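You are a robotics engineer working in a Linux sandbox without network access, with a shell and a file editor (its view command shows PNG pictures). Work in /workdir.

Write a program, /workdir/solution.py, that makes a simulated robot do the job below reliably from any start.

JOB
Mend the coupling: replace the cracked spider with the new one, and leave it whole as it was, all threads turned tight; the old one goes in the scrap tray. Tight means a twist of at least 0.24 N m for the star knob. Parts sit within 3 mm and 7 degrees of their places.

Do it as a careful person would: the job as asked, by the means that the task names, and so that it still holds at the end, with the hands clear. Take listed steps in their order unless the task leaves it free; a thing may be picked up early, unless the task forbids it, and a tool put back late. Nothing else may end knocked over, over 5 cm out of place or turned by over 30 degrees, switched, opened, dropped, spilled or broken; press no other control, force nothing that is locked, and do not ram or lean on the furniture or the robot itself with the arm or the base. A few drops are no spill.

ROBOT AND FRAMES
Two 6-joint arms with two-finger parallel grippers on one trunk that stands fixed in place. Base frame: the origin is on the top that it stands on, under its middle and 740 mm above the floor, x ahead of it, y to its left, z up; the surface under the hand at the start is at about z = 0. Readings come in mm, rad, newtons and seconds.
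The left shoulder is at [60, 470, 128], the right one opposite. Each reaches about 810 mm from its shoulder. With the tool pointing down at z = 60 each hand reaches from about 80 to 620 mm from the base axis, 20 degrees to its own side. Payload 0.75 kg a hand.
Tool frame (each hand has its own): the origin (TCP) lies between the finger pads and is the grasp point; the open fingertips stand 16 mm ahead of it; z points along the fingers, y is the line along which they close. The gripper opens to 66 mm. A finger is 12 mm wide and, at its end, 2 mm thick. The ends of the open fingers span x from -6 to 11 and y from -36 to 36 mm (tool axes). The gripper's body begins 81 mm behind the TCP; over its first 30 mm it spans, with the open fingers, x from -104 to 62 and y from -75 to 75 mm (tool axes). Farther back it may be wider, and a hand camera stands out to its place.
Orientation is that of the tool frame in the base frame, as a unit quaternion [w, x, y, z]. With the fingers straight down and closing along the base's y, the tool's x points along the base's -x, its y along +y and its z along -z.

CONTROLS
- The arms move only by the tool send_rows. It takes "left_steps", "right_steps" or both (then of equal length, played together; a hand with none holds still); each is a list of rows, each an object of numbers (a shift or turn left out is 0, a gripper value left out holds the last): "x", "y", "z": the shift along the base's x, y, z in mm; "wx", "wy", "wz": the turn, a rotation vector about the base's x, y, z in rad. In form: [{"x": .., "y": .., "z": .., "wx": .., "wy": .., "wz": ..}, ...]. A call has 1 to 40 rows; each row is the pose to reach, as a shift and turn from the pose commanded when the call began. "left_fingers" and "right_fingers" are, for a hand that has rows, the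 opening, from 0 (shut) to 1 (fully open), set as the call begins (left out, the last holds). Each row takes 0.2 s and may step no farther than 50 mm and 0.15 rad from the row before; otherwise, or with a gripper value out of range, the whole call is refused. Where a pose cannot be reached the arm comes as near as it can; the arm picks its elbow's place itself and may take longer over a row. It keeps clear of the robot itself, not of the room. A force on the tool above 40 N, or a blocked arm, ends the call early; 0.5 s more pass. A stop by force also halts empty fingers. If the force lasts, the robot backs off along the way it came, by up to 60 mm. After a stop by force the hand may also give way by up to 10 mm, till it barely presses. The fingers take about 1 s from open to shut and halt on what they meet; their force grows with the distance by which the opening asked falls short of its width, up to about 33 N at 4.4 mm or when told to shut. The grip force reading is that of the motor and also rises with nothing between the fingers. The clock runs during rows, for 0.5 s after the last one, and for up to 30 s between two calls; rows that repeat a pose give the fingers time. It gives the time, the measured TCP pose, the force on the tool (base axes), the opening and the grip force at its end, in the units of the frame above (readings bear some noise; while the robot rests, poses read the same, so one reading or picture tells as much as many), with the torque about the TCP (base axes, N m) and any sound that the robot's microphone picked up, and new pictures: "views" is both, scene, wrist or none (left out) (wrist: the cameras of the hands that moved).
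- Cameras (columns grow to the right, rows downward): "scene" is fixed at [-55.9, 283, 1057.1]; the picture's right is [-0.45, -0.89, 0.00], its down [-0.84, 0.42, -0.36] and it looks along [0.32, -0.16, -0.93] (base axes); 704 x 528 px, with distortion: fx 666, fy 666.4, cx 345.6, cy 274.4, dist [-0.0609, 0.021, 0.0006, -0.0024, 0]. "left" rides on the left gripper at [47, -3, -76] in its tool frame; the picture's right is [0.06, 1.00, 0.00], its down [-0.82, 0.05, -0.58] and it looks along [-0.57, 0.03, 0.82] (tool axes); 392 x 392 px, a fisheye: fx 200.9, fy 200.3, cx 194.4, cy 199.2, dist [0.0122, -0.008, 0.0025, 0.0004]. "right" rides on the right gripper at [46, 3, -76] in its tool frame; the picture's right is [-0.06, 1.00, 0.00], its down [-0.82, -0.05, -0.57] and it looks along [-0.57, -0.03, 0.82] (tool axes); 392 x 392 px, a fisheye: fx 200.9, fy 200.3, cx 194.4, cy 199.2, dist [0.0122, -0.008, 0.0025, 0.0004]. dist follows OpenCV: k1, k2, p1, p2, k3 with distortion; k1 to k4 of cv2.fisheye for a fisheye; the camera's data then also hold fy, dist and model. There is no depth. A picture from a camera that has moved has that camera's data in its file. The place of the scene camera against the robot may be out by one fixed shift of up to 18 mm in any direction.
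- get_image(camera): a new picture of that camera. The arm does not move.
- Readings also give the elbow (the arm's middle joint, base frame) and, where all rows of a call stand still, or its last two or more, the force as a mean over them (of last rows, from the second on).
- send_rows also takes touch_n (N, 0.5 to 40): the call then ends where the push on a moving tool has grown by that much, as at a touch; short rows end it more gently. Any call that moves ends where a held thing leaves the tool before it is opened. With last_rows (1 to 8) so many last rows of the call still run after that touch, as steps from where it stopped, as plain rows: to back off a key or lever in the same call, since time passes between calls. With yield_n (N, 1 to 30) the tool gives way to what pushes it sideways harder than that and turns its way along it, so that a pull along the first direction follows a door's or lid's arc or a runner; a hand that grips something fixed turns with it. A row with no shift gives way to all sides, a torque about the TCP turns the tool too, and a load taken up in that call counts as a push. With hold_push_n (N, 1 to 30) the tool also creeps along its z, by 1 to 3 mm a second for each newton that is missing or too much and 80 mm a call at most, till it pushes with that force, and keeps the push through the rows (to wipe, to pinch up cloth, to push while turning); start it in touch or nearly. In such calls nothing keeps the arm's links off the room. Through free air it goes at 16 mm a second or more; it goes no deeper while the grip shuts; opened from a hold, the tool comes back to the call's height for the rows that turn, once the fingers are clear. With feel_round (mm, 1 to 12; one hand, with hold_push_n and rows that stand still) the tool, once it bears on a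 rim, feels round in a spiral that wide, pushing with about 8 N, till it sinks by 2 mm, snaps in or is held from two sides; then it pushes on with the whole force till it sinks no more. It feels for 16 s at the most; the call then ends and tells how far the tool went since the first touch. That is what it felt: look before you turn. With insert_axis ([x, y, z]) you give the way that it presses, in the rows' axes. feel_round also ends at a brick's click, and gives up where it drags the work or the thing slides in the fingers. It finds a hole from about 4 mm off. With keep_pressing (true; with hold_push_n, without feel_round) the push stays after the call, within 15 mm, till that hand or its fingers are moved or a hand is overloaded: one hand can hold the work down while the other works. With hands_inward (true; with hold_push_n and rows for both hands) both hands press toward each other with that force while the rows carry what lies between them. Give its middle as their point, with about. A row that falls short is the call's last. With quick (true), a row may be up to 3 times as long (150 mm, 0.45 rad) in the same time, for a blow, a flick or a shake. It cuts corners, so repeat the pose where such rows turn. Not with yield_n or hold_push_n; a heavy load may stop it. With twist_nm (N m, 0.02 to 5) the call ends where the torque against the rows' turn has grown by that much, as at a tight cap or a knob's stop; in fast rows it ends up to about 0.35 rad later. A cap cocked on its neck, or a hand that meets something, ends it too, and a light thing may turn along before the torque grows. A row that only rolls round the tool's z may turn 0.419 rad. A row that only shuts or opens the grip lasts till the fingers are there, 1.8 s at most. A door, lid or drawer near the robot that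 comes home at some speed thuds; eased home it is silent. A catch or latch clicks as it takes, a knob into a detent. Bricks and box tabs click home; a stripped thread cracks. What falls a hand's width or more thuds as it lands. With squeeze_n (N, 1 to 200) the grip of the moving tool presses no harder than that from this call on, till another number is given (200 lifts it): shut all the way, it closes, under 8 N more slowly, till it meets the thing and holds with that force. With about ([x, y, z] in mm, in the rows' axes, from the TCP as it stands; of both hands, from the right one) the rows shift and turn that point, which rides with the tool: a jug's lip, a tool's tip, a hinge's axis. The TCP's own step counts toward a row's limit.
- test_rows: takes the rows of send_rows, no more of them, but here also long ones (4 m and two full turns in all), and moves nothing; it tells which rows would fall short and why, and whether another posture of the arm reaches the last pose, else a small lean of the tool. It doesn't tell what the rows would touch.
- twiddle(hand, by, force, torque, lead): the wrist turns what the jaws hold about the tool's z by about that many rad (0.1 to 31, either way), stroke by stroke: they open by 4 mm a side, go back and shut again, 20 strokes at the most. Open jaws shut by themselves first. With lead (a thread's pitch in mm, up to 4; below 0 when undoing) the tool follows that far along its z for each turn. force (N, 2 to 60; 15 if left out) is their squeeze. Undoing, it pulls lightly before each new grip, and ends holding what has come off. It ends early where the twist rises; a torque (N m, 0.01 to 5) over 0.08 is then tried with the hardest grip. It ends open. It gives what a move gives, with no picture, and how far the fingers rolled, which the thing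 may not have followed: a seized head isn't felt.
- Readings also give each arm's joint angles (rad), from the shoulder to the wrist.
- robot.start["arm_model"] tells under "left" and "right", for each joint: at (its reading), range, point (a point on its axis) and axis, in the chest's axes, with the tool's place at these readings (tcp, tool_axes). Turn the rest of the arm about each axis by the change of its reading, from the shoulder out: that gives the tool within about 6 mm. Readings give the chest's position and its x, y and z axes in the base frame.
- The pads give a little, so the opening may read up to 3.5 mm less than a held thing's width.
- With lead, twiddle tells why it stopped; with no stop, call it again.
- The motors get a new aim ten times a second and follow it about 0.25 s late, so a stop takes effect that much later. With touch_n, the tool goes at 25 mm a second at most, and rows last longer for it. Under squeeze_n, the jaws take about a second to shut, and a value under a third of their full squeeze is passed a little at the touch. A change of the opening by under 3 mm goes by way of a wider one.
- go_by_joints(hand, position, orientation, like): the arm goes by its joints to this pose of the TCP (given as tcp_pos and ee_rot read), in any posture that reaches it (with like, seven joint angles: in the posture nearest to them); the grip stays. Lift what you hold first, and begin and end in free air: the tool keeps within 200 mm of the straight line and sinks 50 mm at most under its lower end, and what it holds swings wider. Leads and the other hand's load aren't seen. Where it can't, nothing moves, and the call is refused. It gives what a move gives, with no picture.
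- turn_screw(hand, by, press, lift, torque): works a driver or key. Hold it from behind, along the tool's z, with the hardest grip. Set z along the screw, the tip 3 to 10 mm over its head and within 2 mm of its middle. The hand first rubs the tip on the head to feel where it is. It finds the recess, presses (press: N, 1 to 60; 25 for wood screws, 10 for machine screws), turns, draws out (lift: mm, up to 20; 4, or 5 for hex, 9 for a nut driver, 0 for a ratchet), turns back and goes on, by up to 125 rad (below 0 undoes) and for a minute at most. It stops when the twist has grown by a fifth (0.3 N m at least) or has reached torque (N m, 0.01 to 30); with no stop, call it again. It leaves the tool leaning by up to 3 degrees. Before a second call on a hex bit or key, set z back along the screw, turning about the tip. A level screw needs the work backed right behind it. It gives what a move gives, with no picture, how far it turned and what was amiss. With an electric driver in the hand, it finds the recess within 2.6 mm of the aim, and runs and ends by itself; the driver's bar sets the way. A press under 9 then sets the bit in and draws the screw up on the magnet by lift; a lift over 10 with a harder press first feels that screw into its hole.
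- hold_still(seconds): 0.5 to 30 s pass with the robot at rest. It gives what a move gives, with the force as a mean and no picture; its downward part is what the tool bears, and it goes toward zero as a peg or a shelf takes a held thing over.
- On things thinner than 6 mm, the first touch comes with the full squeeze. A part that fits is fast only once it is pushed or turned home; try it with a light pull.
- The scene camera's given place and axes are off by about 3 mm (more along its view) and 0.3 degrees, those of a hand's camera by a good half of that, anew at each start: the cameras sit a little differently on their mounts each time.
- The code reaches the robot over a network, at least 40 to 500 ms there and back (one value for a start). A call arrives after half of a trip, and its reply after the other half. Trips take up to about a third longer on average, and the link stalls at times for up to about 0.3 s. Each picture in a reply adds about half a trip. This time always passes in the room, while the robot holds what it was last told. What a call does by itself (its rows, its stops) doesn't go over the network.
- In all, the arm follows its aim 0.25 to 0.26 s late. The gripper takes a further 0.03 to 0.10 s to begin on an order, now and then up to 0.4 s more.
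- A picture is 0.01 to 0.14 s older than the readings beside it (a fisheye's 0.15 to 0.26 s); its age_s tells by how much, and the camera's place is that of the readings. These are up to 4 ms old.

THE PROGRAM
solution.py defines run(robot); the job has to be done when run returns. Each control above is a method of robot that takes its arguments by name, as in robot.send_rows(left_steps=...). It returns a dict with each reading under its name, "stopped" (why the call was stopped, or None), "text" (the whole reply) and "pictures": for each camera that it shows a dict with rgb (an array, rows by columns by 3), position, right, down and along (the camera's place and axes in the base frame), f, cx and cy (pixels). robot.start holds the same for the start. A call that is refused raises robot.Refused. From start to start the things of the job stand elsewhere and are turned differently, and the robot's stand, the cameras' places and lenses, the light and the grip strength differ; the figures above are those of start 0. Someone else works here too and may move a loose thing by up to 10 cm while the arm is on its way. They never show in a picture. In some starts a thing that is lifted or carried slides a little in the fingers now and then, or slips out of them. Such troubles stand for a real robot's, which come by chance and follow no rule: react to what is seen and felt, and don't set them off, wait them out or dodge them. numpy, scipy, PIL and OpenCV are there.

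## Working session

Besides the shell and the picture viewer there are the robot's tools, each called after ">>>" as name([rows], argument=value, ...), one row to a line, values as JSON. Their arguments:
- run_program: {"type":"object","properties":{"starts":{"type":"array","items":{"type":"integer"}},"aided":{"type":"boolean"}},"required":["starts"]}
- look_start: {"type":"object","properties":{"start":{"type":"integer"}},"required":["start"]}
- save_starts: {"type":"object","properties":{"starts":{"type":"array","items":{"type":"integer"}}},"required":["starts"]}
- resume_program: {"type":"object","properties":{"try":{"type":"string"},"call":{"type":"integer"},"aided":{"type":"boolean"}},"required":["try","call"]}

Start 0 reads:
clock: 0.0
left_tcp_pos: [297.2, 192.3, 307.9]
left_ee_rot: [-0.004, 0.002, 1.0, 0.005]
left_wrist_force: [-0.1, 0.5, -0.4]
left_torque: [0.0, 0.05, 0.03]
left_width: 66.0
left_gripper_force: 0.1
left_joint angles: [0.864, 0.068, 0.0, 1.218, -0.002, 1.869, 0.86]
left_elbow: [110.2, 407.9, 422.1]
right_tcp_pos: [273.0, -93.6, 307.1]
right_ee_rot: [-0.003, -0.003, 1.0, -0.007]
right_wrist_force: [-0.9, 0.4, -0.3]
right_torque: [0.04, -0.02, 0.03]
right_width: 66.0
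right_gripper_force: 0.0
right_joint angles: [1.056, 0.354, 0.0, 0.813, 0.0, 1.99, 1.051]
right_elbow: [140.1, -332.2, 388.6]
chest position: [0.0, -0.1, 128.1]
chest axes: [[1.0, 0.0, 0.0], [0.0, 1.0, 0.0], [0.0, 0.0, 1.0]]
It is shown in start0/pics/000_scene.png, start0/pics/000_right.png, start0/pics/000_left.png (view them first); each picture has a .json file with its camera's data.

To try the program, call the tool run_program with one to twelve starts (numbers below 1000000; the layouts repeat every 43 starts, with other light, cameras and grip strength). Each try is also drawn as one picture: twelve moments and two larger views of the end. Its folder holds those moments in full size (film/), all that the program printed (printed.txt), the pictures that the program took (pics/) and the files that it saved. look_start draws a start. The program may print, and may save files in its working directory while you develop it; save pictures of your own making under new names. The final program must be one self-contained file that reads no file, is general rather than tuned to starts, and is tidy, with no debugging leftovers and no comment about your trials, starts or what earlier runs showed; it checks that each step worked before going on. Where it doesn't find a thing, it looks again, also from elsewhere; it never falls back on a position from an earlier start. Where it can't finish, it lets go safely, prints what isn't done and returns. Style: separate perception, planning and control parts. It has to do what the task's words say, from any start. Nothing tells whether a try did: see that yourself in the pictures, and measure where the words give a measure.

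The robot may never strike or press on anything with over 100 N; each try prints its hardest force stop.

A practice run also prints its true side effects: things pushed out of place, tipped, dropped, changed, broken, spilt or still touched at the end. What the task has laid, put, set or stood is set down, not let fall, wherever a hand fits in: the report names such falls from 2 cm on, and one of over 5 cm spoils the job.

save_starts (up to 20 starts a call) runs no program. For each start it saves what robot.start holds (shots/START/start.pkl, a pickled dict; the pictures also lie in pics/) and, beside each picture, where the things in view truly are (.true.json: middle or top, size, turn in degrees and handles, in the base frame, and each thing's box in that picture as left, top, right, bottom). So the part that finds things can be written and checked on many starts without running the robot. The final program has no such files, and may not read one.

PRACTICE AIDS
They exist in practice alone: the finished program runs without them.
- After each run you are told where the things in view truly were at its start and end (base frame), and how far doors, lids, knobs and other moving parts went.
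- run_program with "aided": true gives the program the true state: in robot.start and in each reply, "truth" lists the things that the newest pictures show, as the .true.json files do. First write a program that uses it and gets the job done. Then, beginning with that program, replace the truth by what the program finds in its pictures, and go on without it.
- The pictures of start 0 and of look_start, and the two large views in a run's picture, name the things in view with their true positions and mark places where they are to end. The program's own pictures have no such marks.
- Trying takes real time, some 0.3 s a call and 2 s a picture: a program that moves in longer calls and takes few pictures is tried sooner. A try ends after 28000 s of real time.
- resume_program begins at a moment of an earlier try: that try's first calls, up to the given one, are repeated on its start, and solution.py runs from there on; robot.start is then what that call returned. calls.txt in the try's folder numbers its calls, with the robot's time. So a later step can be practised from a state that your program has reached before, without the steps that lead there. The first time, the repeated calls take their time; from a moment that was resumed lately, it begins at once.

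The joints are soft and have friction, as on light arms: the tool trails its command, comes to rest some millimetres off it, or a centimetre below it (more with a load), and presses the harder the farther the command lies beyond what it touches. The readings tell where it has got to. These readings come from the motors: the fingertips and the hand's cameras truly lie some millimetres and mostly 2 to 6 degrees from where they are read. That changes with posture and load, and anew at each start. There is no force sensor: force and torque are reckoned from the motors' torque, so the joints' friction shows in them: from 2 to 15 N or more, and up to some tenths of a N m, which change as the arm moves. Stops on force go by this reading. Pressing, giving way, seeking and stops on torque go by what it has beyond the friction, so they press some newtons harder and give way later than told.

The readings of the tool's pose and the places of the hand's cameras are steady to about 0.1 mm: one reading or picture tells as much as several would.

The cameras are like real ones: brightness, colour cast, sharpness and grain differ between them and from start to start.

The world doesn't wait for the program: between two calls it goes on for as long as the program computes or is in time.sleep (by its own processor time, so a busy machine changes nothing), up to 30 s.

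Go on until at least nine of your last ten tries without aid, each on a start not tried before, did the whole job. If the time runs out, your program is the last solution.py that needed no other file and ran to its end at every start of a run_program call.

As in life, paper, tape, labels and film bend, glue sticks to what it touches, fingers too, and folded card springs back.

```bash
cd /workdir; ls -laR . | head -50; cat start0/pics/*.json; nproc; free -g; python3 -V; pip list 2>/dev/null
```

```text
.:
total 16
drwxr-xr-x  4 agent agent 4096 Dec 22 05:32 .
drwxr-xr-x 22 root  root  4096 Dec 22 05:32 ..
drwxr-xr-x  2 agent agent 4096 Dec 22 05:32 pics
drwxr-xr-x  3 agent agent 4096 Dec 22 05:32 start0

./pics:
total 8
drwxr-xr-x 2 agent agent 4096 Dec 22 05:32 .
drwxr-xr-x 4 agent agent 4096 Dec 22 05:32 ..

./start0:
total 12
drwxr-xr-x 3 agent agent 4096 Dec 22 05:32 .
drwxr-xr-x 4 agent agent 4096 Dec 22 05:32 ..
drwxr-xr-x 2 agent agent 4096 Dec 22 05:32 pics

./start0/pics:
total 912
drwxr-xr-x 2 agent agent   4096 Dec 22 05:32 .
drwxr-xr-x 3 agent agent   4096 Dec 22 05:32 ..
-rw-r--r-- 1 agent agent    269 Jan  1  1970 000_left.json
-rw-r--r-- 1 agent agent 201519 Jan  1  1970 000_left.png
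-rw-r--r-- 1 agent agent    271 Jan  1  1970 000_right.json
-rw-r--r-- 1 agent agent 194315 Jan  1  1970 000_right.png
-rw-r--r-- 1 agent agent    274 Jan  1  1970 000_scene.json
-rw-r--r-- 1 agent agent 511682 Jan  1  1970 000_scene.png
{"position": [251.6, 188.7, 384.8], "right": [-0.0561, 0.9983, 0.0115], "down": [0.8202, 0.0395, 0.5707], "along": [0.5693, 0.0415, -0.821], "f": 200.9, "cx": 194.4, "cy": 199.2, "fy": 200.3, "dist": [0.0122, -0.008, 0.0025, 0.0004], "model": "fisheye", "age_s": 0.232}{"position": [226.3, -91.1, 383.1], "right": [0.0556, 0.9984, -0.0138], "down": [0.8207, -0.0379, 0.5701], "along": [0.5686, -0.043, -0.8215], "f": 200.9, "cx": 194.4, "cy": 199.2, "fy": 200.3, "dist": [0.0122, -0.008, 0.0025, 0.0004], "model": "fisheye", "age_s": 0.233}{"position": [-55.9, 283.0, 1057.1], "right": [-0.4479, -0.8941, 0.0], "down": [-0.8356, 0.4186, -0.3557], "along": [0.318, -0.1593, -0.9346], "f": 666.0, "cx": 345.6, "cy": 274.4, "fy": 666.4, "dist": [-0.0609, 0.021, 0.0006, -0.0024, 0], "model": "radial", "age_s": 0.078}2
               total        used        free      shared  buff/cache   available
Mem:               3           0           3           0           0           3
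Swap:              0           0           0
Python 3.13.15
```

View /workdir/start0/pics/000_scene.png

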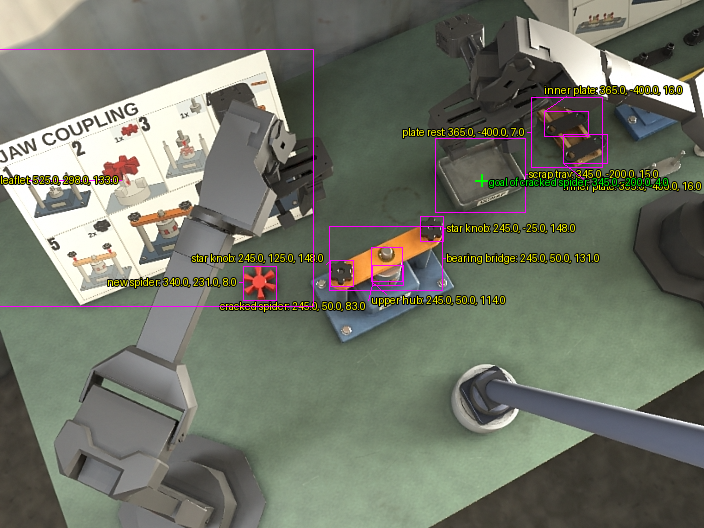

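View /workdir/start0/pics/000_right.png

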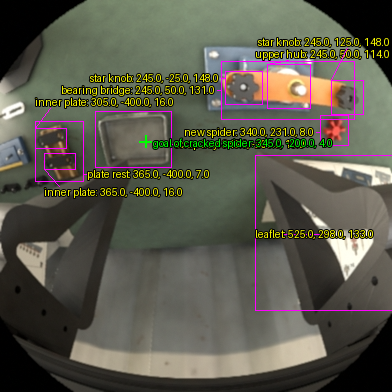

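View /workdir/start0/pics/000_left.png

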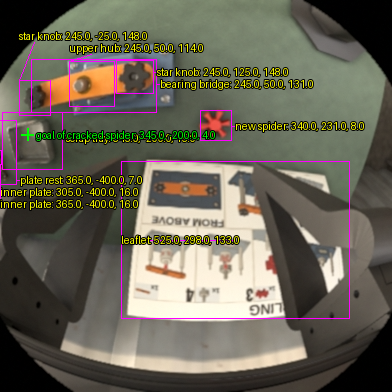

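>>> save_starts(starts=[0,1,2,3,4,5,6,7,8,9,10,11,12,13,14,15,16,17,18,19])

```text
shots/0: start.pkl, pics/000_scene.true.json, pics/000_right.true.json, pics/000_left.true.json
shots/1: start.pkl, pics/000_scene.true.json, pics/000_right.true.json, pics/000_left.true.json
shots/2: start.pkl, pics/000_scene.true.json, pics/000_right.true.json, pics/000_left.true.json
shots/3: start.pkl, pics/000_scene.true.json, pics/000_right.true.json, pics/000_left.true.json
shots/4: start.pkl, pics/000_scene.true.json, pics/000_right.true.json, pics/000_left.true.json
shots/5: start.pkl, pics/000_scene.true.json, pics/000_right.true.json, pics/000_left.true.json
shots/6: start.pkl, pics/000_scene.true.json, pics/000_right.true.json, pics/000_left.true.json
shots/7: start.pkl, pics/000_scene.true.json, pics/000_right.true.json, pics/000_left.true.json
shots/8: start.pkl, pics/000_scene.true.json, pics/000_right.true.json, pics/000_left.true.json
shots/9: start.pkl, pics/000_scene.true.json, pics/000_right.true.json, pics/000_left.true.json
shots/10: start.pkl, pics/000_scene.true.json, pics/000_right.true.json, pics/000_left.true.json
shots/11: start.pkl, pics/000_scene.true.json, pics/000_right.true.json, pics/000_left.true.json
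shots/12: start.pkl, pics/000_scene.true.json, pics/000_right.true.json, pics/000_left.true.json
shots/13: start.pkl, pics/000_scene.true.json, pics/000_right.true.json, pics/000_left.true.json
shots/14: start.pkl, pics/000_scene.true.json, pics/000_right.true.json, pics/000_left.true.json
shots/15: start.pkl, pics/000_scene.true.json, pics/000_right.true.json, pics/000_left.true.json
shots/16: start.pkl, pics/000_scene.true.json, pics/000_right.true.json, pics/000_left.true.json
shots/17: start.pkl, pics/000_scene.true.json, pics/000_right.true.json, pics/000_left.true.json
shots/18: start.pkl, pics/000_scene.true.json, pics/000_right.true.json, pics/000_left.true.json
shots/19: start.pkl, pics/000_scene.true.json, pics/000_right.true.json, pics/000_left.true.json
```

>>> look_start(start=1)

```text
clock: 0.0
left_tcp_pos: [291.8, 200.0, 307.9]
left_ee_rot: [-0.004, 0.001, 1.0, 0.005]
left_wrist_force: [0.5, 0.0, 0.1]
left_torque: [0.01, 0.03, 0.02]
left_width: 66.1
left_gripper_force: 0.1
left_joint angles: [0.862, 0.035, 0.0, 1.26, 0.0, 1.861, 0.859]
left_elbow: [107.1, 417.6, 426.6]
right_tcp_pos: [301.0, -469.2, 325.3]
right_ee_rot: [-0.005, 0.001, 1.0, 0.001]
right_wrist_force: [-0.2, -0.7, 0.2]
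right_torque: [-0.02, -0.02, 0.01]
right_width: 66.0
right_gripper_force: 0.0
right_joint angles: [0.002, -0.333, 0.0, 1.585, 0.002, 1.901, 0.002]
right_elbow: [17.4, -468.7, 431.7]
chest position: [-0.0, 0.1, 128.0]
chest axes: [[1.0, 0.0, 0.0], [0.0, 1.0, 0.0], [0.0, 0.0, 1.0]]
pictures: runs/002_start1/pics/000_scene.png, runs/002_start1/pics/000_right.png, runs/002_start1/pics/000_left.png
```

```bash
cd /workdir; ls shots/0 shots/0/pics; cat shots/0/pics/000_scene.true.json; echo; python3 -c "
import pickle,numpy as np
d=pickle.load(open('shots/0/start.pkl','rb'))
for k,v in d.items():
    if k=='pictures':
        for c,p in v.items(): print(c,{a:(b if a!='rgb' else b.shape) for a,b in p.items()})
    else: print(k,':',v)
import cv2, scipy; print(cv2.__version__, scipy.__version__, np.__version__)
"
```

```text
shots/0:
pics
start.pkl

shots/0/pics:
000_left.json
000_left.png
000_left.true.json
000_right.json
000_right.png
000_right.true.json
000_scene.json
000_scene.png
000_scene.true.json
{"time_s": 0.0, "things": [{"name": "new spider", "centre": [340.0, 231.0, 8.0], "size": [53.0, 56.0, 16.0], "yaw": 11.0, "tilt": 0, "foot_top_z": [0.0, 16.0], "box": [243, 266, 276, 300]}, {"name": "upper hub", "centre": [245.0, 50.0, 114.0], "size": [52.0, 52.0, 74.0], "yaw": -90.0, "tilt": 0, "foot_top_z": [77.0, 151.0], "box": [371, 247, 402, 281]}, {"name": "bearing bridge", "centre": [245.0, 50.0, 131.0], "size": [186.0, 36.0, 12.0], "yaw": -90.0, "tilt": 0, "foot_top_z": [125.0, 137.0], "box": [329, 226, 442, 290]}, {"name": "star knob", "centre": [245.0, 125.0, 148.0], "size": [36.0, 32.0, 21.0], "yaw": -90.0, "tilt": 0, "foot_top_z": [137.0, 158.0], "box": [330, 260, 353, 286]}, {"name": "star knob", "centre": [245.0, -25.0, 148.0], "size": [36.0, 32.0, 21.0], "yaw":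 -90.0, "tilt": 0, "foot_top_z": [137.0, 158.0], "box": [420, 216, 443, 241]}, {"name": "cracked spider", "centre": [245.0, 50.0, 83.0], "size": [53.0, 56.0, 16.0], "yaw": -90.0, "tilt": 0, "foot_top_z": [75.0, 91.0], "box": [372, 265, 403, 285]}, {"name": "scrap tray", "top": [345.0, -200.0, 4.0], "size": [124.0, 94.0], "yaw": -94.0}, {"name": "scrap tray", "centre": [345.0, -200.0, 15.0], "size": [130.0, 100.0, 30.0], "yaw": -94.0, "tilt": 0, "foot_top_z": [0.0, 30.0], "box": [435, 138, 525, 212]}, {"name": "leaflet", "centre": [525.0, 298.0, 133.0], "size": [420.0, 193.0, 265.0], "yaw": -93.0, "tilt": 0, "foot_top_z": [0.0, 265.0], "box": [-18, 49, 313, 306]}, {"name": "inner plate", "centre": [305.0, -400.0, 16.0], "size": [91.0, 28.0, 4.0], "yaw": -89.0, "tilt": 0, "foot_top_z": [14.0, 18.0], "box": [563, 134, 607, 163]}, {"name": "inner plate", "centre": [365.0, -400.0, 16.0], "size": [91.0, 28.0, 4.0], "yaw": -92.0, "tilt": 0, "foot_top_z": [14.0, 18.0], "box": [544, 111, 588, 136]}, {"name": "plate rest", "centre": [365.0, -400.0, 7.0], "size": [60.0, 160.0, 14.0], "yaw": -90.0, "tilt": 0, "foot_top_z": [0.0, 14.0], "box": [531, 97, 602, 167]}]}
stopped : None
text : clock: 0.0
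left_tcp_pos: [297.2, 192.3, 307.9]
left_ee_rot: [-0.004, 0.002, 1.0, 0.005]
left_wrist_force: [-0.1, 0.5, -0.4]
left_torque: [0.0, 0.05, 0.03]
left_width: 66.0
left_gripper_force: 0.1
left_joint angles: [0.864, 0.068, 0.0, 1.218, -0.002, 1.869, 0.86]
left_elbow: [110.2, 407.9, 422.1]
right_tcp_pos: [273.0, -93.6, 307.1]
right_ee_rot: [-0.003, -0.003, 1.0, -0.007]
right_wrist_force: [-0.9, 0.4, -0.3]
right_torque: [0.04, -0.02, 0.03]
right_width: 66.0
right_gripper_force: 0.0
right_joint angles: [1.056, 0.354, 0.0, 0.813, 0.0, 1.99, 1.051]
right_elbow: [140.1, -332.2, 388.6]
chest position: [0.0, -0.1, 128.1]
chest axes: [[1.0, 0.0, 0.0], [0.0, 1.0, 0.0], [0.0, 0.0, 1.0]]
clock : 0.0
left_tcp_pos : [297.2, 192.3, 307.9]
left_ee_rot : [-0.004, 0.002, 1.0, 0.005]
left_wrist_force : [-0.1, 0.5, -0.4]
left_torque : [0.0, 0.05, 0.03]
left_width : 66.0
left_gripper_force : 0.1
left_joint angles : [0.864, 0.068, 0.0, 1.218, -0.002, 1.869, 0.86]
left_elbow : [110.2, 407.9, 422.1]
right_tcp_pos : [273.0, -93.6, 307.1]
right_ee_rot : [-0.003, -0.003, 1.0, -0.007]
right_wrist_force : [-0.9, 0.4, -0.3]
right_torque : [0.04, -0.02, 0.03]
right_width : 66.0
right_gripper_force : 0.0
right_joint angles : [1.056, 0.354, 0.0, 0.813, 0.0, 1.99, 1.051]
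right_elbow : [140.1, -332.2, 388.6]
chest position : [0.0, -0.1, 128.1]
chest axes : [[1.0, 0.0, 0.0], [0.0, 1.0, 0.0], [0.0, 0.0, 1.0]]
scene {'position': array([ -55.9,  283. , 1057.1]), 'right': array([-0.4479, -0.8941,  0.    ]), 'down': array([-0.8356,  0.4186, -0.3557]), 'along': array([ 0.318 , -0.1593, -0.9346]), 'f': 666.0, 'cx': 345.6, 'cy': 274.4, 'fy': 666.4, 'dist': array([-0.0609,  0.021 ,  0.0006, -0.0024,  0.    ]), 'model': 'radial', 'age_s': 0.078, 'rgb': (528, 704, 3)}
right {'position': array([226.3, -91.1, 383.1]), 'right': array([ 0.0556,  0.9984, -0.0138]), 'down': array([ 0.8207, -0.0379,  0.5701]), 'along': array([ 0.5686, -0.043 , -0.8215]), 'f': 200.9, 'cx': 194.4, 'cy': 199.2, 'fy': 200.3, 'dist': array([ 0.0122, -0.008 ,  0.0025,  0.0004]), 'model': 'fisheye', 'age_s': 0.233, 'rgb': (392, 392, 3)}
left {'position': array([251.6, 188.7, 384.8]), 'right': array([-0.0561,  0.9983,  0.0115]), 'down': array([0.8202, 0.0395, 0.5707]), 'along': array([ 0.5693,  0.0415, -0.821 ]), 'f': 200.9, 'cx': 194.4, 'cy': 199.2, 'fy': 200.3, 'dist': array([ 0.0122, -0.008 ,  0.0025,  0.0004]), 'model': 'fisheye', 'age_s': 0.232, 'rgb': (392, 392, 3)}
arm_model : {'left': {'at': [0.86464, 0.06772, 0.0, 1.21789, -0.00157, 1.86872, 0.86027], 'range': [[-3.05433, 3.05433], [-1.81514, 1.22173], [0.0, 0.0], [0.03491, 3.10669], [-3.05433, 3.05433], [-1.8326, 2.19911], [-3.05433, 3.05433]], 'point': [[60.0, 470.0, -48.0], [60.0, 470.0, 0.0], [60.0, 470.0, 0.0], [111.7, 409.4, 295.3], [236.3, 263.3, 351.6], [298.5, 190.3, 379.7], [297.8, 191.4, 275.0]], 'axis': [[0.0, 0.0, -1.0], [0.7608, 0.6489, 0.0], [0.0, 0.0, 0.0], [0.7608, 0.6489, 0.0], [-0.6227, 0.7301, -0.2813], [0.7606, 0.6493, 0.0015], [0.0072, -0.0107, 0.9999]], 'slides': [False, False, False, False, False, False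, False], 'tcp': [297.2, 192.5, 180.0], 'tool_axes': [[-1.0, 0.0031, 0.0064], [0.0031, 0.9999, 0.0107], [-0.0064, 0.0107, -0.9999]]}, 'right': {'at': [1.05575, 0.3536, 0.0, 0.81367, 0.00017, 1.99037, 1.05069], 'range': [[-3.05433, 3.05433], [-1.81514, 1.22173], [0.0, 0.0], [0.03491, 3.10669], [-3.05433, 3.05433], [-1.8326, 2.19911], [-3.05433, 3.05433]], 'point': [[60.0, -470.0, -48.0], [60.0, -470.0, 0.0], [60.0, -470.0, 0.0], [138.7, -331.0, 260.9], [229.3, -170.9, 339.4], [274.6, -90.8, 378.6], [273.7, -92.3, 273.9]], 'axis': [[0.0, 0.0, 1.0], [-0.8703, 0.4925, 0.0], [0.0, 0.0, 0.0], [-0.8703, 0.4925, 0.0], [0.453, 0.8004, 0.3926], [-0.8704, 0.4924, 0.0002], [-0.0081, -0.0139, -0.9999]], 'slides': [False, False, False, False, False, False, False], 'tcp': [273.0, -93.6, 178.9], 'tool_axes': [[-1.0, -0.0045, 0.0074], [-0.0046, 0.9999, -0.0139], [-0.0073, -0.0139, -0.9999]]}}
4.12.0 1.16.1 2.3.5
```

View /workdir/runs/002_start1/pics/000_scene.png

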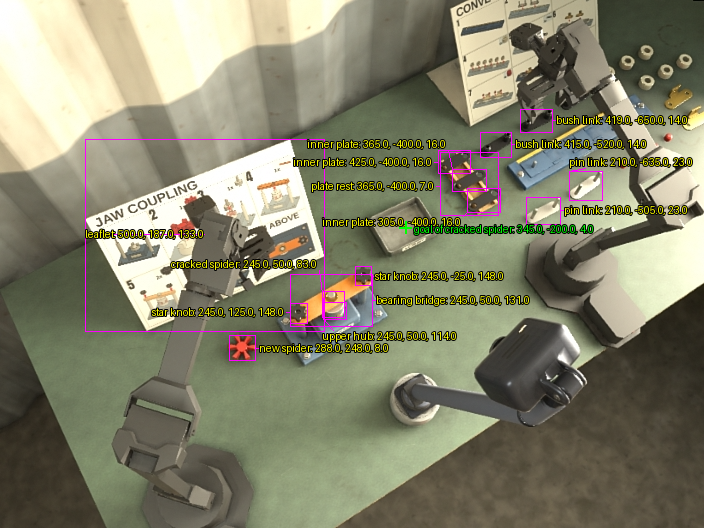

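View /workdir/shots/0/pics/000_scene.png

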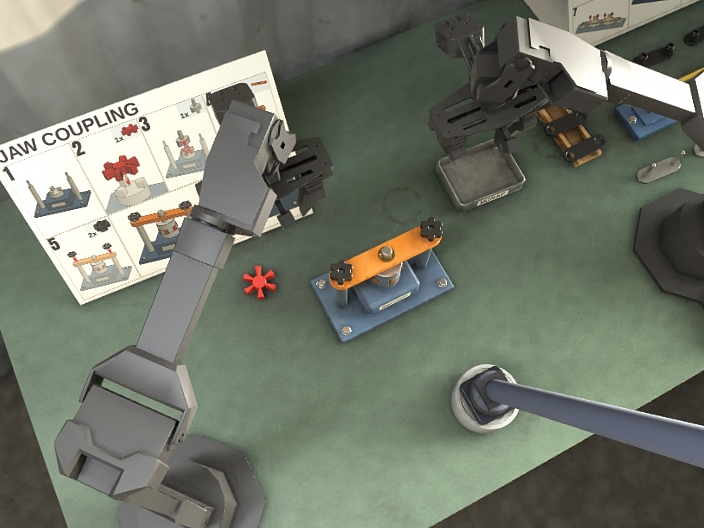

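>>> save_starts(starts=[20,21,22,23,24,25,26,27,28,29,30,31,32,33,34,35,36,37,38,39])

```text
shots/20: start.pkl, pics/000_scene.true.json, pics/000_right.true.json, pics/000_left.true.json
shots/21: start.pkl, pics/000_scene.true.json, pics/000_right.true.json, pics/000_left.true.json
shots/22: start.pkl, pics/000_scene.true.json, pics/000_right.true.json, pics/000_left.true.json
shots/23: start.pkl, pics/000_scene.true.json, pics/000_right.true.json, pics/000_left.true.json
shots/24: start.pkl, pics/000_scene.true.json, pics/000_right.true.json, pics/000_left.true.json
shots/25: start.pkl, pics/000_scene.true.json, pics/000_right.true.json, pics/000_left.true.json
shots/26: start.pkl, pics/000_scene.true.json, pics/000_right.true.json, pics/000_left.true.json
shots/27: start.pkl, pics/000_scene.true.json, pics/000_right.true.json, pics/000_left.true.json
shots/28: start.pkl, pics/000_scene.true.json, pics/000_right.true.json, pics/000_left.true.json
shots/29: start.pkl, pics/000_scene.true.json, pics/000_right.true.json, pics/000_left.true.json
shots/30: start.pkl, pics/000_scene.true.json, pics/000_right.true.json, pics/000_left.true.json
shots/31: start.pkl, pics/000_scene.true.json, pics/000_right.true.json, pics/000_left.true.json
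shots/32: start.pkl, pics/000_scene.true.json, pics/000_right.true.json, pics/000_left.true.json
shots/33: start.pkl, pics/000_scene.true.json, pics/000_right.true.json, pics/000_left.true.json
shots/34: start.pkl, pics/000_scene.true.json, pics/000_right.true.json, pics/000_left.true.json
shots/35: start.pkl, pics/000_scene.true.json, pics/000_right.true.json, pics/000_left.true.json
shots/36: start.pkl, pics/000_scene.true.json, pics/000_right.true.json, pics/000_left.true.json
shots/37: start.pkl, pics/000_scene.true.json, pics/000_right.true.json, pics/000_left.true.json
shots/38: start.pkl, pics/000_scene.true.json, pics/000_right.true.json, pics/000_left.true.json
shots/39: start.pkl, pics/000_scene.true.json, pics/000_right.true.json, pics/000_left.true.json
```

```bash
cd /workdir; cat > /tmp/ls.py <<'E'
import json,pickle,glob,numpy as np
for s in range(40):
    try: d=pickle.load(open(f'shots/{s}/start.pkl','rb'))
    except: continue
    T={}
    for c in ['scene','left','right']:
        for t in json.load(open(f'shots/{s}/pics/000_{c}.true.json'))['things']:
            if 'centre' in t: T[(t['name'],tuple(t['centre']))]=t
    out=[]
    for (n,c),t in T.items():
        if n in('new spider','upper hub','scrap tray','leaflet','star knob','cracked spider','bearing bridge'):
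            out.append(f"{n[:9]} {int(c[0])},{int(c[1])},{int(c[2])} y{int(t['yaw'])}")
    p=d['pictures']['scene']
    print(s,' | '.join(sorted(out)))
    print('    L',d['left_tcp_pos'],'R',d['right_tcp_pos'],'cam',p['position'],p['f'], sorted(set(n for n,c in T)-{'new spider','upper hub','scrap tray','leaflet','star knob','cracked spider','bearing bridge'}))
E
python3 /tmp/ls.py
```

```text
0 bearing b 245,50,131 y-90 | cracked s 245,50,83 y-90 | leaflet 525,298,133 y-93 | new spide 340,231,8 y11 | scrap tra 345,-200,15 y-94 | star knob 245,-25,148 y-90 | star knob 245,125,148 y-90 | upper hub 245,50,114 y-90
    L [297.2, 192.3, 307.9] R [273.0, -93.6, 307.1] cam [ -55.9  283.  1057.1] 666.0 ['inner plate', 'plate rest']
1 bearing b 245,50,131 y-90 | cracked s 245,50,83 y-90 | leaflet 500,187,133 y-97 | new spide 288,248,8 y-93 | star knob 245,-25,148 y-90 | star knob 245,125,148 y-90 | upper hub 245,50,114 y-90
    L [291.8, 200.0, 307.9] R [301.0, -469.2, 325.3] cam [-168.3  271.5 1403.5] 679.1 ['bush link', 'inner plate', 'pin link', 'plate rest']
2 bearing b 245,-50,131 y-90 | cracked s 245,-50,83 y-90 | leaflet 489,229,133 y-84 | new spide 221,182,8 y168 | scrap tra 223,-220,15 y14 | star knob 245,-125,148 y-90 | star knob 245,25,148 y-90 | upper hub 245,-50,114 y-90
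    L [277.5, 78.6, 306.9] R [288.6, -204.1, 308.3] cam [-245.4  459.   825.7] 621.2 ['inner plate', 'plate rest']
3 bearing b 245,-50,131 y-90 | cracked s 245,-50,83 y-90 | leaflet 554,199,133 y-88 | new spide 359,31,8 y112 | scrap tra 345,-300,15 y-94 | star knob 245,-125,148 y-90 | star knob 245,25,148 y-90 | upper hub 245,-50,114 y-90
    L [282.1, 63.4, 307.1] R [310.4, -280.6, 308.3] cam [   6.3    3.2 1089.9] 679.1 ['inner plate', 'plate rest']
4 bearing b 295,100,131 y-90 | cracked s 295,100,83 y-90 | new spide 420,54,8 y158 | star knob 295,175,148 y-90 | star knob 295,25,148 y-90 | upper hub 295,100,114 y-90
    L [309.2, 171.1, 307.2] R [300.6, -470.0, 324.8] cam [-112.4   89.5 1504.8] 679.1 ['bush link', 'inner plate', 'pin cap', 'pin link', 'plate rest']
5 bearing b 295,100,131 y-90 | cracked s 295,100,83 y-90 | leaflet 527,304,133 y-109 | new spide 186,90,8 y-154 | star knob 295,175,148 y-90 | star knob 295,25,148 y-90 | upper hub 295,100,114 y-90
    L [278.0, 218.9, 308.3] R [300.4, -469.8, 325.3] cam [-932.5 -991.3 1112.3] 679.1 ['bush link', 'inner plate', 'pin link', 'plate rest']
6 bearing b 195,-50,131 y-90 | cracked s 195,-50,83 y-90 | leaflet 510,23,133 y-90 | new spide 317,-29,8 y-47 | scrap tra 295,-300,15 y-94 | star knob 195,-125,148 y-90 | star knob 195,25,148 y-90 | upper hub 195,-50,114 y-90
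    L [396.4, 469.7, 303.8] R [282.8, -212.3, 307.8] cam [-96.7 522.2 989.7] 679.1 ['inner plate', 'plate rest']
7 bearing b 295,-50,131 y-90 | cracked s 295,-50,83 y-90 | leaflet 552,223,133 y-96 | new spide 207,-3,8 y108 | scrap tra 395,-300,15 y-94 | star knob 295,-125,148 y-90 | star knob 295,25,148 y-90 | upper hub 295,-50,114 y-90
    L [397.0, 469.7, 303.7] R [289.8, -202.3, 307.6] cam [ -30.6  126.7 1155.5] 635.7 ['inner plate', 'plate rest']
8 bearing b 245,50,131 y-90 | cracked s 245,50,83 y-90 | leaflet 531,246,133 y-87 | new spide 252,289,8 y-92 | scrap tra 345,-200,15 y-94 | star knob 245,-25,148 y-90 | star knob 245,125,148 y-90 | upper hub 245,50,114 y-90
    L [295.3, 194.7, 308.2] R [283.5, -57.5, 306.3] cam [ -73.1   65.6 1045.4] 679.1 []
9 bearing b 295,0,131 y-90 | cracked s 295,0,83 y-90 | leaflet 543,129,133 y-98 | new spide 286,268,8 y-23 | scrap tra 395,-250,15 y-94 | star knob 295,-75,148 y-90 | star knob 295,75,148 y-90 | upper hub 295,0,114 y-90
    L [256.8, 132.7, 307.8] R [258.9, -127.9, 307.5] cam [-162.3 -160.3 1356.8] 679.1 ['inner plate']
10 bearing b 245,-50,131 y-90 | cracked s 245,-50,83 y-90 | leaflet 525,181,133 y-91 | new spide 337,252,8 y-142 | scrap tra 345,-300,15 y-94 | star knob 245,-125,148 y-90 | star knob 245,25,148 y-90 | upper hub 245,-50,114 y-90
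    L [276.9, 81.0, 306.9] R [307.8, -173.3, 307.5] cam [ 52.4 599.5 843.4] 666.7 ['inner plate', 'plate rest']
11 bearing b 195,-50,131 y-90 | cracked s 195,-50,83 y-90 | leaflet 508,97,133 y-88 | new spide 199,165,8 y145 | scrap tra 295,-300,15 y-94 | star knob 195,-125,148 y-90 | star knob 195,25,148 y-90 | upper hub 195,-50,114 y-90
    L [396.9, 469.3, 304.3] R [274.5, -223.9, 308.1] cam [-212.2  -66.5 1447.1] 679.1 ['inner plate', 'plate rest']
12 bearing b 245,50,131 y-90 | cracked s 245,50,83 y-90 | leaflet 515,260,133 y-88 | new spide 275,291,8 y40 | scrap tra 345,-200,15 y-94 | star knob 245,-25,148 y-90 | star knob 245,125,148 y-90 | upper hub 245,50,114 y-90
    L [306.4, 176.6, 307.7] R [280.5, -69.6, 306.6] cam [-226.6  -47.4 1370.6] 679.1 ['inner plate']
13 bearing b 245,50,131 y-90 | cracked s 245,50,83 y-90 | leaflet 543,239,133 y-90 | new spide 126,105,8 y-94 | scrap tra 291,-109,15 y-175 | star knob 245,-25,148 y-90 | star knob 245,125,148 y-90 | upper hub 245,50,114 y-90
    L [295.0, 194.4, 308.5] R [281.9, -64.4, 306.7] cam [-393.1  693.  1145.6] 679.1 ['inner plate']
14 bearing b 295,-50,131 y-90 | cracked s 295,-50,83 y-90 | new spide 264,176,8 y-114 | scrap tra 395,-300,15 y-94 | star knob 295,-125,148 y-90 | star knob 295,25,148 y-90 | upper hub 295,-50,114 y-90
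    L [397.0, 469.5, 303.4] R [281.6, -214.3, 307.7] cam [ -58.3    2.8 1108.6] 623.9 ['inner plate', 'plate rest']
15 bearing b 295,50,131 y-90 | cracked s 295,50,83 y-90 | leaflet 559,253,133 y-100 | new spide 378,249,8 y-169 | scrap tra 395,-200,15 y-94 | star knob 295,-25,148 y-90 | star knob 295,125,148 y-90 | upper hub 295,50,114 y-90
    L [259.9, 125.8, 306.9] R [277.9, -79.5, 306.7] cam [208.2 915.3 478.5] 609.3 ['inner plate']
16 bearing b 245,50,131 y-90 | cracked s 245,50,83 y-90 | leaflet 499,282,133 y-69 | new spide 250,261,8 y180 | scrap tra 345,-200,15 y-94 | star knob 245,-25,148 y-90 | star knob 245,125,148 y-90 | upper hub 245,50,114 y-90
    L [293.5, 198.1, 339.4] R [279.5, -72.3, 306.7] cam [-681.3  522.1  844.2] 679.1 ['inner plate']
17 bearing b 295,50,131 y-90 | cracked s 295,50,83 y-90 | leaflet 602,244,133 y-85 | new spide 356,325,8 y28 | star knob 295,-25,148 y-90 | star knob 295,125,148 y-90 | upper hub 295,50,114 y-90
    L [285.2, 209.4, 344.3] R [300.7, -469.8, 325.1] cam [  27.3 -302.6 1106. ] 679.1 ['bush link', 'inner plate', 'pin link', 'plate rest']
18 bearing b 245,-50,131 y-90 | cracked s 245,-50,83 y-90 | leaflet 508,116,133 y-98 | new spide 314,206,8 y38 | scrap tra 345,-300,15 y-94 | star knob 245,-125,148 y-90 | star knob 245,25,148 y-90 | upper hub 245,-50,114 y-90
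    L [396.7, 469.6, 302.5] R [296.9, -191.3, 307.5] cam [ -7.6 651.8 919.7] 679.1 ['inner plate', 'plate rest']
19 bearing b 295,0,131 y-90 | cracked s 295,0,83 y-90 | leaflet 532,262,133 y-83 | new spide 141,-18,8 y-177 | scrap tra 395,-250,15 y-94 | star knob 295,-75,148 y-90 | star knob 295,75,148 y-90 | upper hub 295,0,114 y-90
    L [273.0, 92.6, 307.1] R [306.6, -175.2, 308.0] cam [-145.   -49.3 1470.2] 679.1 ['inner plate', 'plate rest']
20 bearing b 295,100,131 y-90 | cracked s 295,100,83 y-90 | leaflet 583,329,133 y-86 | new spide 187,162,8 y87 | star knob 295,175,148 y-90 | star knob 295,25,148 y-90 | upper hub 295,100,114 y-90
    L [288.2, 205.6, 307.8] R [300.7, -469.9, 325.1] cam [  -7.3 -665.7  943.4] 624.9 ['bush link', 'inner plate', 'pin link', 'plate rest']
21 bearing b 245,-50,131 y-90 | cracked s 245,-50,83 y-90 | leaflet 518,121,133 y-82 | new spide 275,211,8 y-63 | scrap tra 345,-300,15 y-94 | star knob 245,-125,148 y-90 | star knob 245,25,148 y-90 | upper hub 245,-50,114 y-90
    L [276.4, 82.5, 306.9] R [288.3, -204.3, 308.5] cam [-422.6  485.3  377.5] 676.0 ['inner plate', 'plate rest']
22 bearing b 245,50,131 y-90 | cracked s 245,50,83 y-90 | leaflet 473,144,133 y-102 | new spide 132,230,8 y-74 | scrap tra 345,-200,15 y-94 | star knob 245,-25,148 y-90 | star knob 245,125,148 y-90 | upper hub 245,50,114 y-90
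    L [299.3, 188.9, 307.7] R [276.9, -81.9, 306.9] cam [-152.1 -132.1 1034.5] 679.1 ['inner plate', 'plate rest']
23 bearing b 295,100,131 y-90 | cracked s 295,100,83 y-90 | leaflet 527,309,133 y-88 | new spide 257,-41,8 y80 | star knob 295,175,148 y-90 | star knob 295,25,148 y-90 | upper hub 295,100,114 y-90
    L [284.6, 209.5, 308.1] R [300.5, -469.7, 325.1] cam [-200.7 -560.9  898.4] 663.6 ['bush link', 'inner plate', 'pin link', 'plate rest']
24 bearing b 245,50,131 y-90 | cracked s 245,50,83 y-90 | leaflet 434,378,133 y-81 | new spide 72,181,8 y-50 | scrap tra 345,-200,15 y-94 | star knob 245,-25,148 y-90 | star knob 245,125,148 y-90 | upper hub 245,50,114 y-90
    L [311.7, 167.2, 308.0] R [273.8, -91.1, 307.2] cam [-102.1 -148.8 1127.3] 679.1 ['inner plate', 'plate rest']
25 bearing b 295,100,131 y-90 | cracked s 295,100,83 y-90 | leaflet 572,345,133 y-96 | new spide 282,-33,8 y75 | scrap tra 395,-150,15 y-94 | star knob 295,175,148 y-90 | star knob 295,25,148 y-90 | upper hub 295,100,114 y-90
    L [307.4, 174.0, 307.9] R [274.2, -89.3, 307.1] cam [145.2 860.8 753.5] 679.1 ['inner plate', 'plate rest']
26 bearing b 245,50,131 y-90 | cracked s 245,50,83 y-90 | leaflet 472,227,133 y-104 | new spide 186,249,8 y173 | scrap tra 345,-200,15 y-94 | star knob 245,-25,148 y-90 | star knob 245,125,148 y-90 | upper hub 245,50,114 y-90
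    L [298.3, 190.0, 339.3] R [278.6, -74.7, 306.7] cam [ -82.8  248.8 1056.1] 679.1 ['inner plate']
27 bearing b 245,-50,131 y-90 | cracked s 245,-50,83 y-90 | new spide 116,-64,8 y-159 | scrap tra 345,-300,15 y-94 | star knob 245,-125,148 y-90 | star knob 245,25,148 y-90 | upper hub 245,-50,114 y-90
    L [397.1, 470.8, 303.1] R [286.5, -304.9, 309.2] cam [-152.9  -66.  1130.4] 586.2 ['inner plate', 'pin link', 'plate rest']
28 bearing b 245,50,131 y-90 | cracked s 245,50,83 y-90 | leaflet 502,357,133 y-86 | new spide 403,74,8 y3 | scrap tra 345,-200,15 y-94 | star knob 245,-25,148 y-90 | star knob 245,125,148 y-90 | upper hub 245,50,114 y-90
    L [300.9, 186.9, 307.5] R [275.0, -86.8, 306.8] cam [-612.6  937.7 1410.7] 679.1 ['inner plate', 'plate rest']
29 bearing b 295,0,131 y-90 | cracked s 295,0,83 y-90 | leaflet 586,83,133 y-93 | new spide 320,161,8 y65 | scrap tra 395,-250,15 y-94 | star knob 295,-75,148 y-90 | star knob 295,75,148 y-90 | upper hub 295,0,114 y-90
    L [269.9, 101.5, 328.4] R [308.7, -172.5, 329.2] cam [-132.5  104.4 1332.8] 679.1 ['inner plate', 'plate rest']
30 bearing b 245,50,131 y-90 | cracked s 245,50,83 y-90 | leaflet 419,196,133 y-90 | new spide 115,218,8 y-43 | scrap tra 345,-200,15 y-94 | star knob 245,-25,148 y-90 | star knob 245,125,148 y-90 | upper hub 245,50,114 y-90
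    L [286.1, 208.9, 308.2] R [275.0, -88.4, 307.1] cam [-247.4 -328.5  950.3] 679.1 ['inner plate', 'plate rest']
31 bearing b 245,50,131 y-90 | cracked s 245,50,83 y-90 | leaflet 518,334,133 y-89 | new spide 324,213,8 y55 | scrap tra 345,-200,15 y-94 | star knob 245,-25,148 y-90 | star knob 245,125,148 y-90 | upper hub 245,50,114 y-90
    L [289.6, 203.4, 308.4] R [275.1, -87.6, 306.8] cam [-52.5 962.3 370.7] 679.1 ['inner plate', 'plate rest']
32 bearing b 245,50,131 y-90 | cracked s 245,50,83 y-90 | leaflet 458,377,133 y-90 | new spide 217,276,8 y-88 | star knob 245,-25,148 y-90 | star knob 245,125,148 y-90 | upper hub 245,50,114 y-90
    L [306.0, 177.7, 308.3] R [300.8, -470.5, 325.2] cam [-491.7 -922.   893.7] 679.1 ['bush link', 'inner plate', 'pin link', 'plate rest']
33 bearing b 295,0,131 y-90 | cracked s 295,0,83 y-90 | leaflet 499,278,133 y-101 | new spide 189,-54,8 y1 | scrap tra 395,-250,15 y-94 | star knob 295,-75,148 y-90 | star knob 295,75,148 y-90 | upper hub 295,0,114 y-90
    L [397.0, 469.4, 302.0] R [307.3, -174.1, 307.5] cam [ 66.4 701.2 933.8] 605.3 ['inner plate', 'plate rest']
34 bearing b 295,100,131 y-90 | cracked s 295,100,83 y-90 | leaflet 547,305,133 y-98 | new spide 110,179,8 y-143 | star knob 295,175,148 y-90 | star knob 295,25,148 y-90 | upper hub 295,100,114 y-90
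    L [313.1, 277.8, 338.0] R [300.5, -469.5, 324.9] cam [-140.4   64.3 1199.7] 555.3 ['bush link', 'inner plate', 'pin link', 'plate rest']
35 bearing b 245,-50,131 y-90 | cracked s 245,-50,83 y-90 | leaflet 554,88,133 y-92 | new spide 278,252,8 y-175 | scrap tra 345,-300,15 y-94 | star knob 245,-125,148 y-90 | star knob 245,25,148 y-90 | upper hub 245,-50,114 y-90
    L [396.9, 471.4, 303.9] R [305.8, -177.5, 307.4] cam [ -14.9    3.6 1130.1] 679.1 ['inner plate']
36 bearing b 295,0,131 y-90 | cracked s 295,0,83 y-90 | leaflet 580,238,133 y-97 | new spide 335,262,8 y-180 | scrap tra 395,-250,15 y-94 | star knob 295,-75,148 y-90 | star knob 295,75,148 y-90 | upper hub 295,0,114 y-90
    L [270.8, 100.2, 307.3] R [271.9, -94.7, 306.6] cam [  46.  1064.7  897.4] 679.1 []
37 bearing b 295,0,131 y-90 | cracked s 295,0,83 y-90 | leaflet 531,286,133 y-91 | new spide 331,217,8 y147 | scrap tra 395,-250,15 y-94 | star knob 295,-75,148 y-90 | star knob 295,75,148 y-90 | upper hub 295,0,114 y-90
    L [265.9, 113.3, 307.6] R [262.4, -120.3, 306.9] cam [-460.4 -954.4  488.8] 679.1 ['inner plate']
38 bearing b 245,50,131 y-90 | cracked s 245,50,83 y-90 | leaflet 546,199,133 y-94 | new spide 211,206,8 y101 | star knob 245,-25,148 y-90 | star knob 245,125,148 y-90 | upper hub 245,50,114 y-90
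    L [258.1, 130.2, 307.2] R [300.2, -470.3, 324.9] cam [ -749.7 -1017.1  1249.2] 679.1 ['bush link', 'inner plate', 'pin link', 'plate rest']
39 bearing b 245,-50,131 y-90 | cracked s 245,-50,83 y-90 | leaflet 515,69,133 y-87 | new spide 208,85,8 y93 | scrap tra 345,-300,15 y-94 | star knob 245,-125,148 y-90 | star knob 245,25,148 y-90 | upper hub 245,-50,114 y-90
    L [396.7, 470.3, 302.7] R [294.3, -195.9, 307.8] cam [ -39.8  193.3 1138.9] 583.0 ['inner plate', 'plate rest']
```

>>> save_starts(starts=[40,41,42,43,44,45])

```text
shots/40: start.pkl, pics/000_scene.true.json, pics/000_right.true.json, pics/000_left.true.json
shots/41: start.pkl, pics/000_scene.true.json, pics/000_right.true.json, pics/000_left.true.json
shots/42: start.pkl, pics/000_scene.true.json, pics/000_right.true.json, pics/000_left.true.json
shots/43: start.pkl, pics/000_scene.true.json, pics/000_right.true.json, pics/000_left.true.json
shots/44: start.pkl, pics/000_scene.true.json, pics/000_right.true.json, pics/000_left.true.json
shots/45: start.pkl, pics/000_scene.true.json, pics/000_right.true.json, pics/000_left.true.json
```

```bash
cd /workdir; mkdir -p v; cat > mont.py <<'E'
import sys,cv2,numpy as np
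def mont(ims,cols,labels=None):
    h=max(i.shape[0] for i in ims); w=max(i.shape[1] for i in ims)
    rows=(len(ims)+cols-1)//cols
    M=np.zeros((rows*h,cols*w,3),np.uint8)
    for k,i in enumerate(ims):
        i=i.copy()
        if labels is not None: cv2.putText(i,str(labels[k]),(4,16),0,0.55,(0,255,255),2)
        M[k//cols*h:k//cols*h+i.shape[0],k%cols*w:k%cols*w+i.shape[1]]=i
    return M
if __name__=='__main__':
    out,cols,sc=sys.argv[1],int(sys.argv[2]),float(sys.argv[3])
    fs=sys.argv[4:]
    ims=[cv2.resize(cv2.imread(f),None,fx=sc,fy=sc,interpolation=cv2.INTER_CUBIC if sc>1 else cv2.INTER_AREA) for f in fs]
    cv2.imwrite(out,mont(ims,cols,[f.split('/')[-1][:-4] if 'shots' not in f else f.split('/')[1] for f in fs]))
E
python3 mont.py v/a.png 3 0.75 $(for s in 2 4 5 6 13 15 21 24 27; do echo shots/$s/pics/000_scene.png; done)
```

```text
(no output)
```

View /workdir/v/a.png

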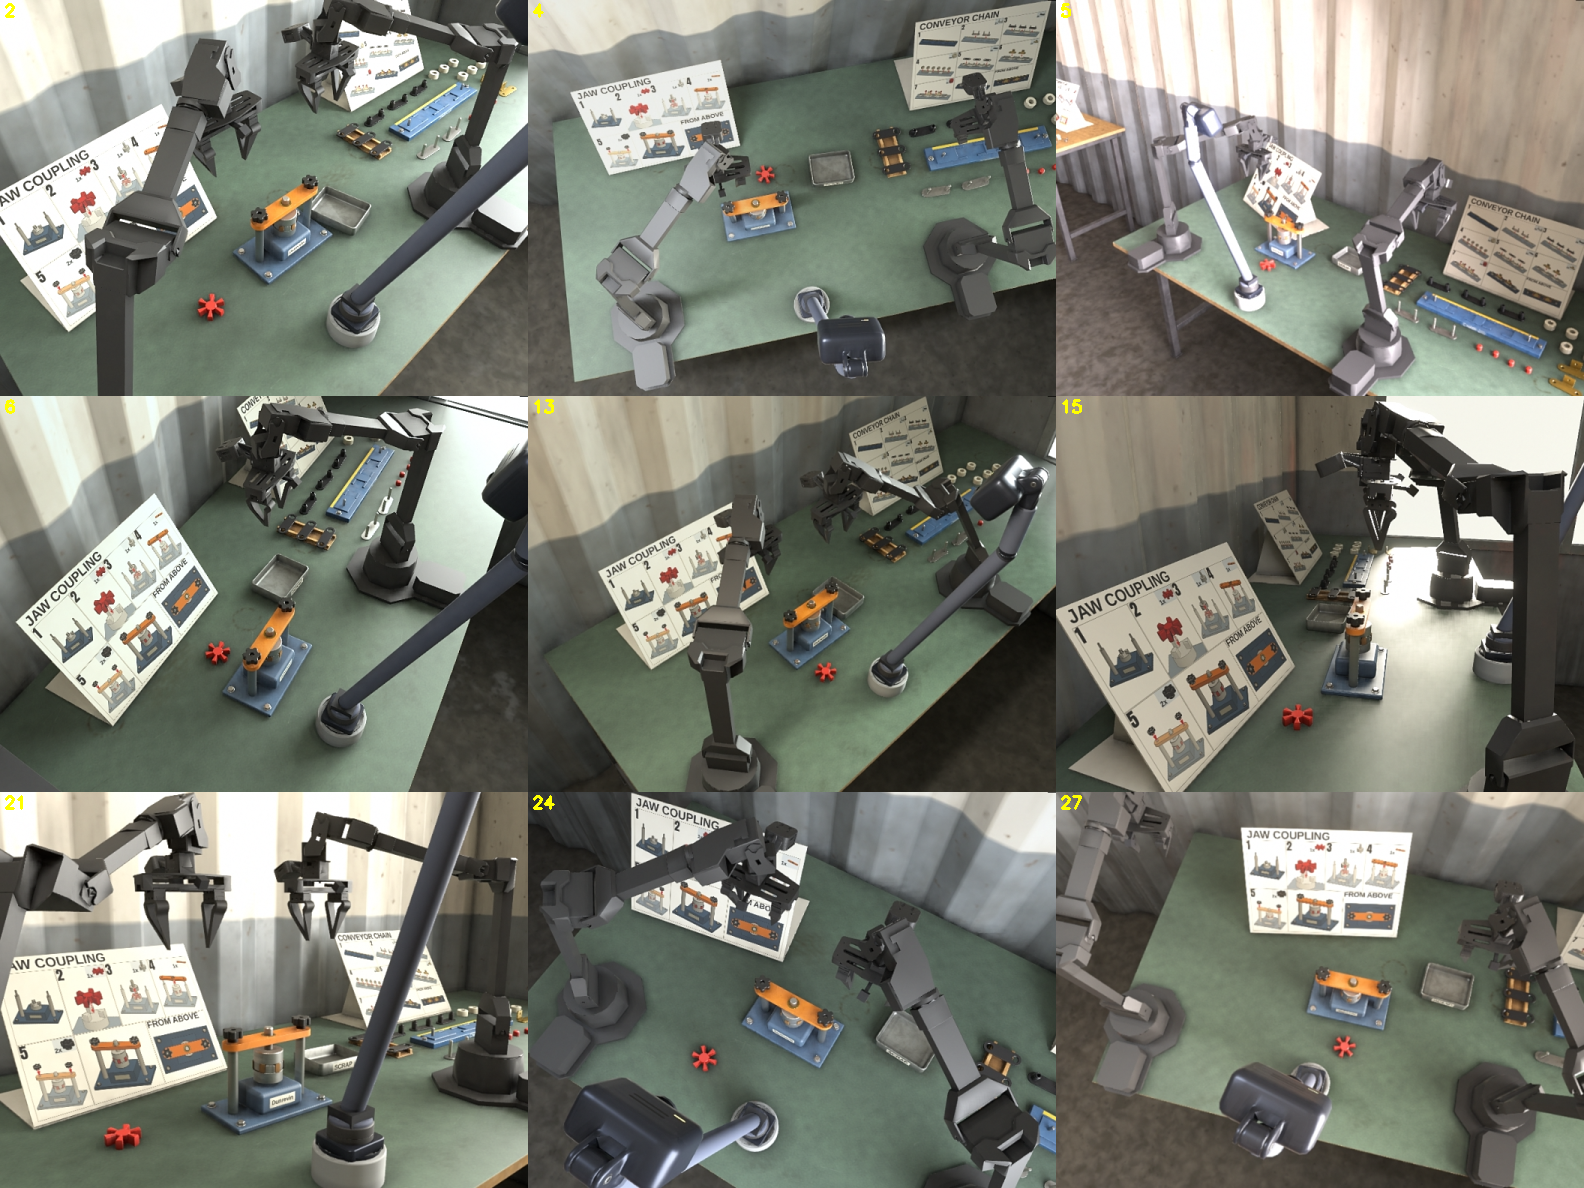

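```bash
cd /workdir; python3 -c "
import cv2
a=cv2.imread('shots/21/pics/000_scene.png')
cv2.imwrite('v/a.png',cv2.resize(a[200:480,0:480],None,fx=3.3,fy=3.3,interpolation=cv2.INTER_CUBIC))
a=cv2.imread('shots/15/pics/000_scene.png')
cv2.imwrite('v/b.png',cv2.resize(a[190:528,0:480],None,fx=3.2,fy=3.2,interpolation=cv2.INTER_CUBIC))
"; python3 /tmp/ls.py >/dev/null; sed -i 's/range(40)/range(40,46)/' /tmp/ls.py; python3 /tmp/ls.py
```

```text
40 bearing b 295,0,131 y-90 | cracked s 295,0,83 y-90 | leaflet 574,64,133 y-106 | new spide 249,256,8 y46 | scrap tra 395,-250,15 y-94 | star knob 295,-75,148 y-90 | star knob 295,75,148 y-90 | upper hub 295,0,114 y-90
    L [264.2, 116.6, 307.2] R [311.1, -166.8, 307.3] cam [ -48.7  -18.3 1033.8] 678.2 ['inner plate', 'plate rest']
41 bearing b 245,50,131 y-90 | cracked s 245,50,83 y-90 | leaflet 496,130,133 y-102 | new spide 74,204,8 y79 | star knob 245,-25,148 y-90 | star knob 245,125,148 y-90 | upper hub 245,50,114 y-90
    L [303.2, 182.7, 307.7] R [300.7, -469.9, 325.1] cam [-389.4   17.2 1419.1] 679.1 ['bush link', 'inner plate', 'pin link', 'plate rest']
42 bearing b 245,50,131 y-90 | cracked s 245,50,83 y-90 | leaflet 553,261,133 y-83 | new spide 171,210,8 y20 | scrap tra 345,-200,15 y-94 | star knob 245,-25,148 y-90 | star knob 245,125,148 y-90 | upper hub 245,50,114 y-90
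    L [286.1, 208.4, 308.0] R [281.1, -65.9, 307.0] cam [-141.5  145.6 1409. ] 679.1 ['inner plate']
43 bearing b 245,50,131 y-90 | cracked s 245,50,83 y-90 | leaflet 525,298,133 y-93 | new spide 340,231,8 y11 | scrap tra 345,-200,15 y-94 | star knob 245,-25,148 y-90 | star knob 245,125,148 y-90 | upper hub 245,50,114 y-90
    L [259.5, 127.4, 307.3] R [272.0, -97.4, 306.8] cam [-197.4  221.  1393.4] 679.1 ['inner plate', 'plate rest']
44 bearing b 245,50,131 y-90 | cracked s 245,50,83 y-90 | leaflet 500,187,133 y-97 | new spide 288,248,8 y-93 | scrap tra 345,-200,15 y-94 | star knob 245,-25,148 y-90 | star knob 245,125,148 y-90 | upper hub 245,50,114 y-90
    L [294.1, 196.8, 307.8] R [281.1, -68.2, 306.9] cam [ -98.6   56.1 1026.9] 679.1 ['inner plate']
45 bearing b 245,-50,131 y-90 | cracked s 245,-50,83 y-90 | leaflet 489,229,133 y-84 | new spide 221,182,8 y168 | scrap tra 223,-220,15 y14 | star knob 245,-125,148 y-90 | star knob 245,25,148 y-90 | upper hub 245,-50,114 y-90
    L [397.2, 470.9, 300.9] R [298.2, -189.3, 308.0] cam [ -57.2 -540.6  787.9] 599.5 ['inner plate', 'plate rest']
```

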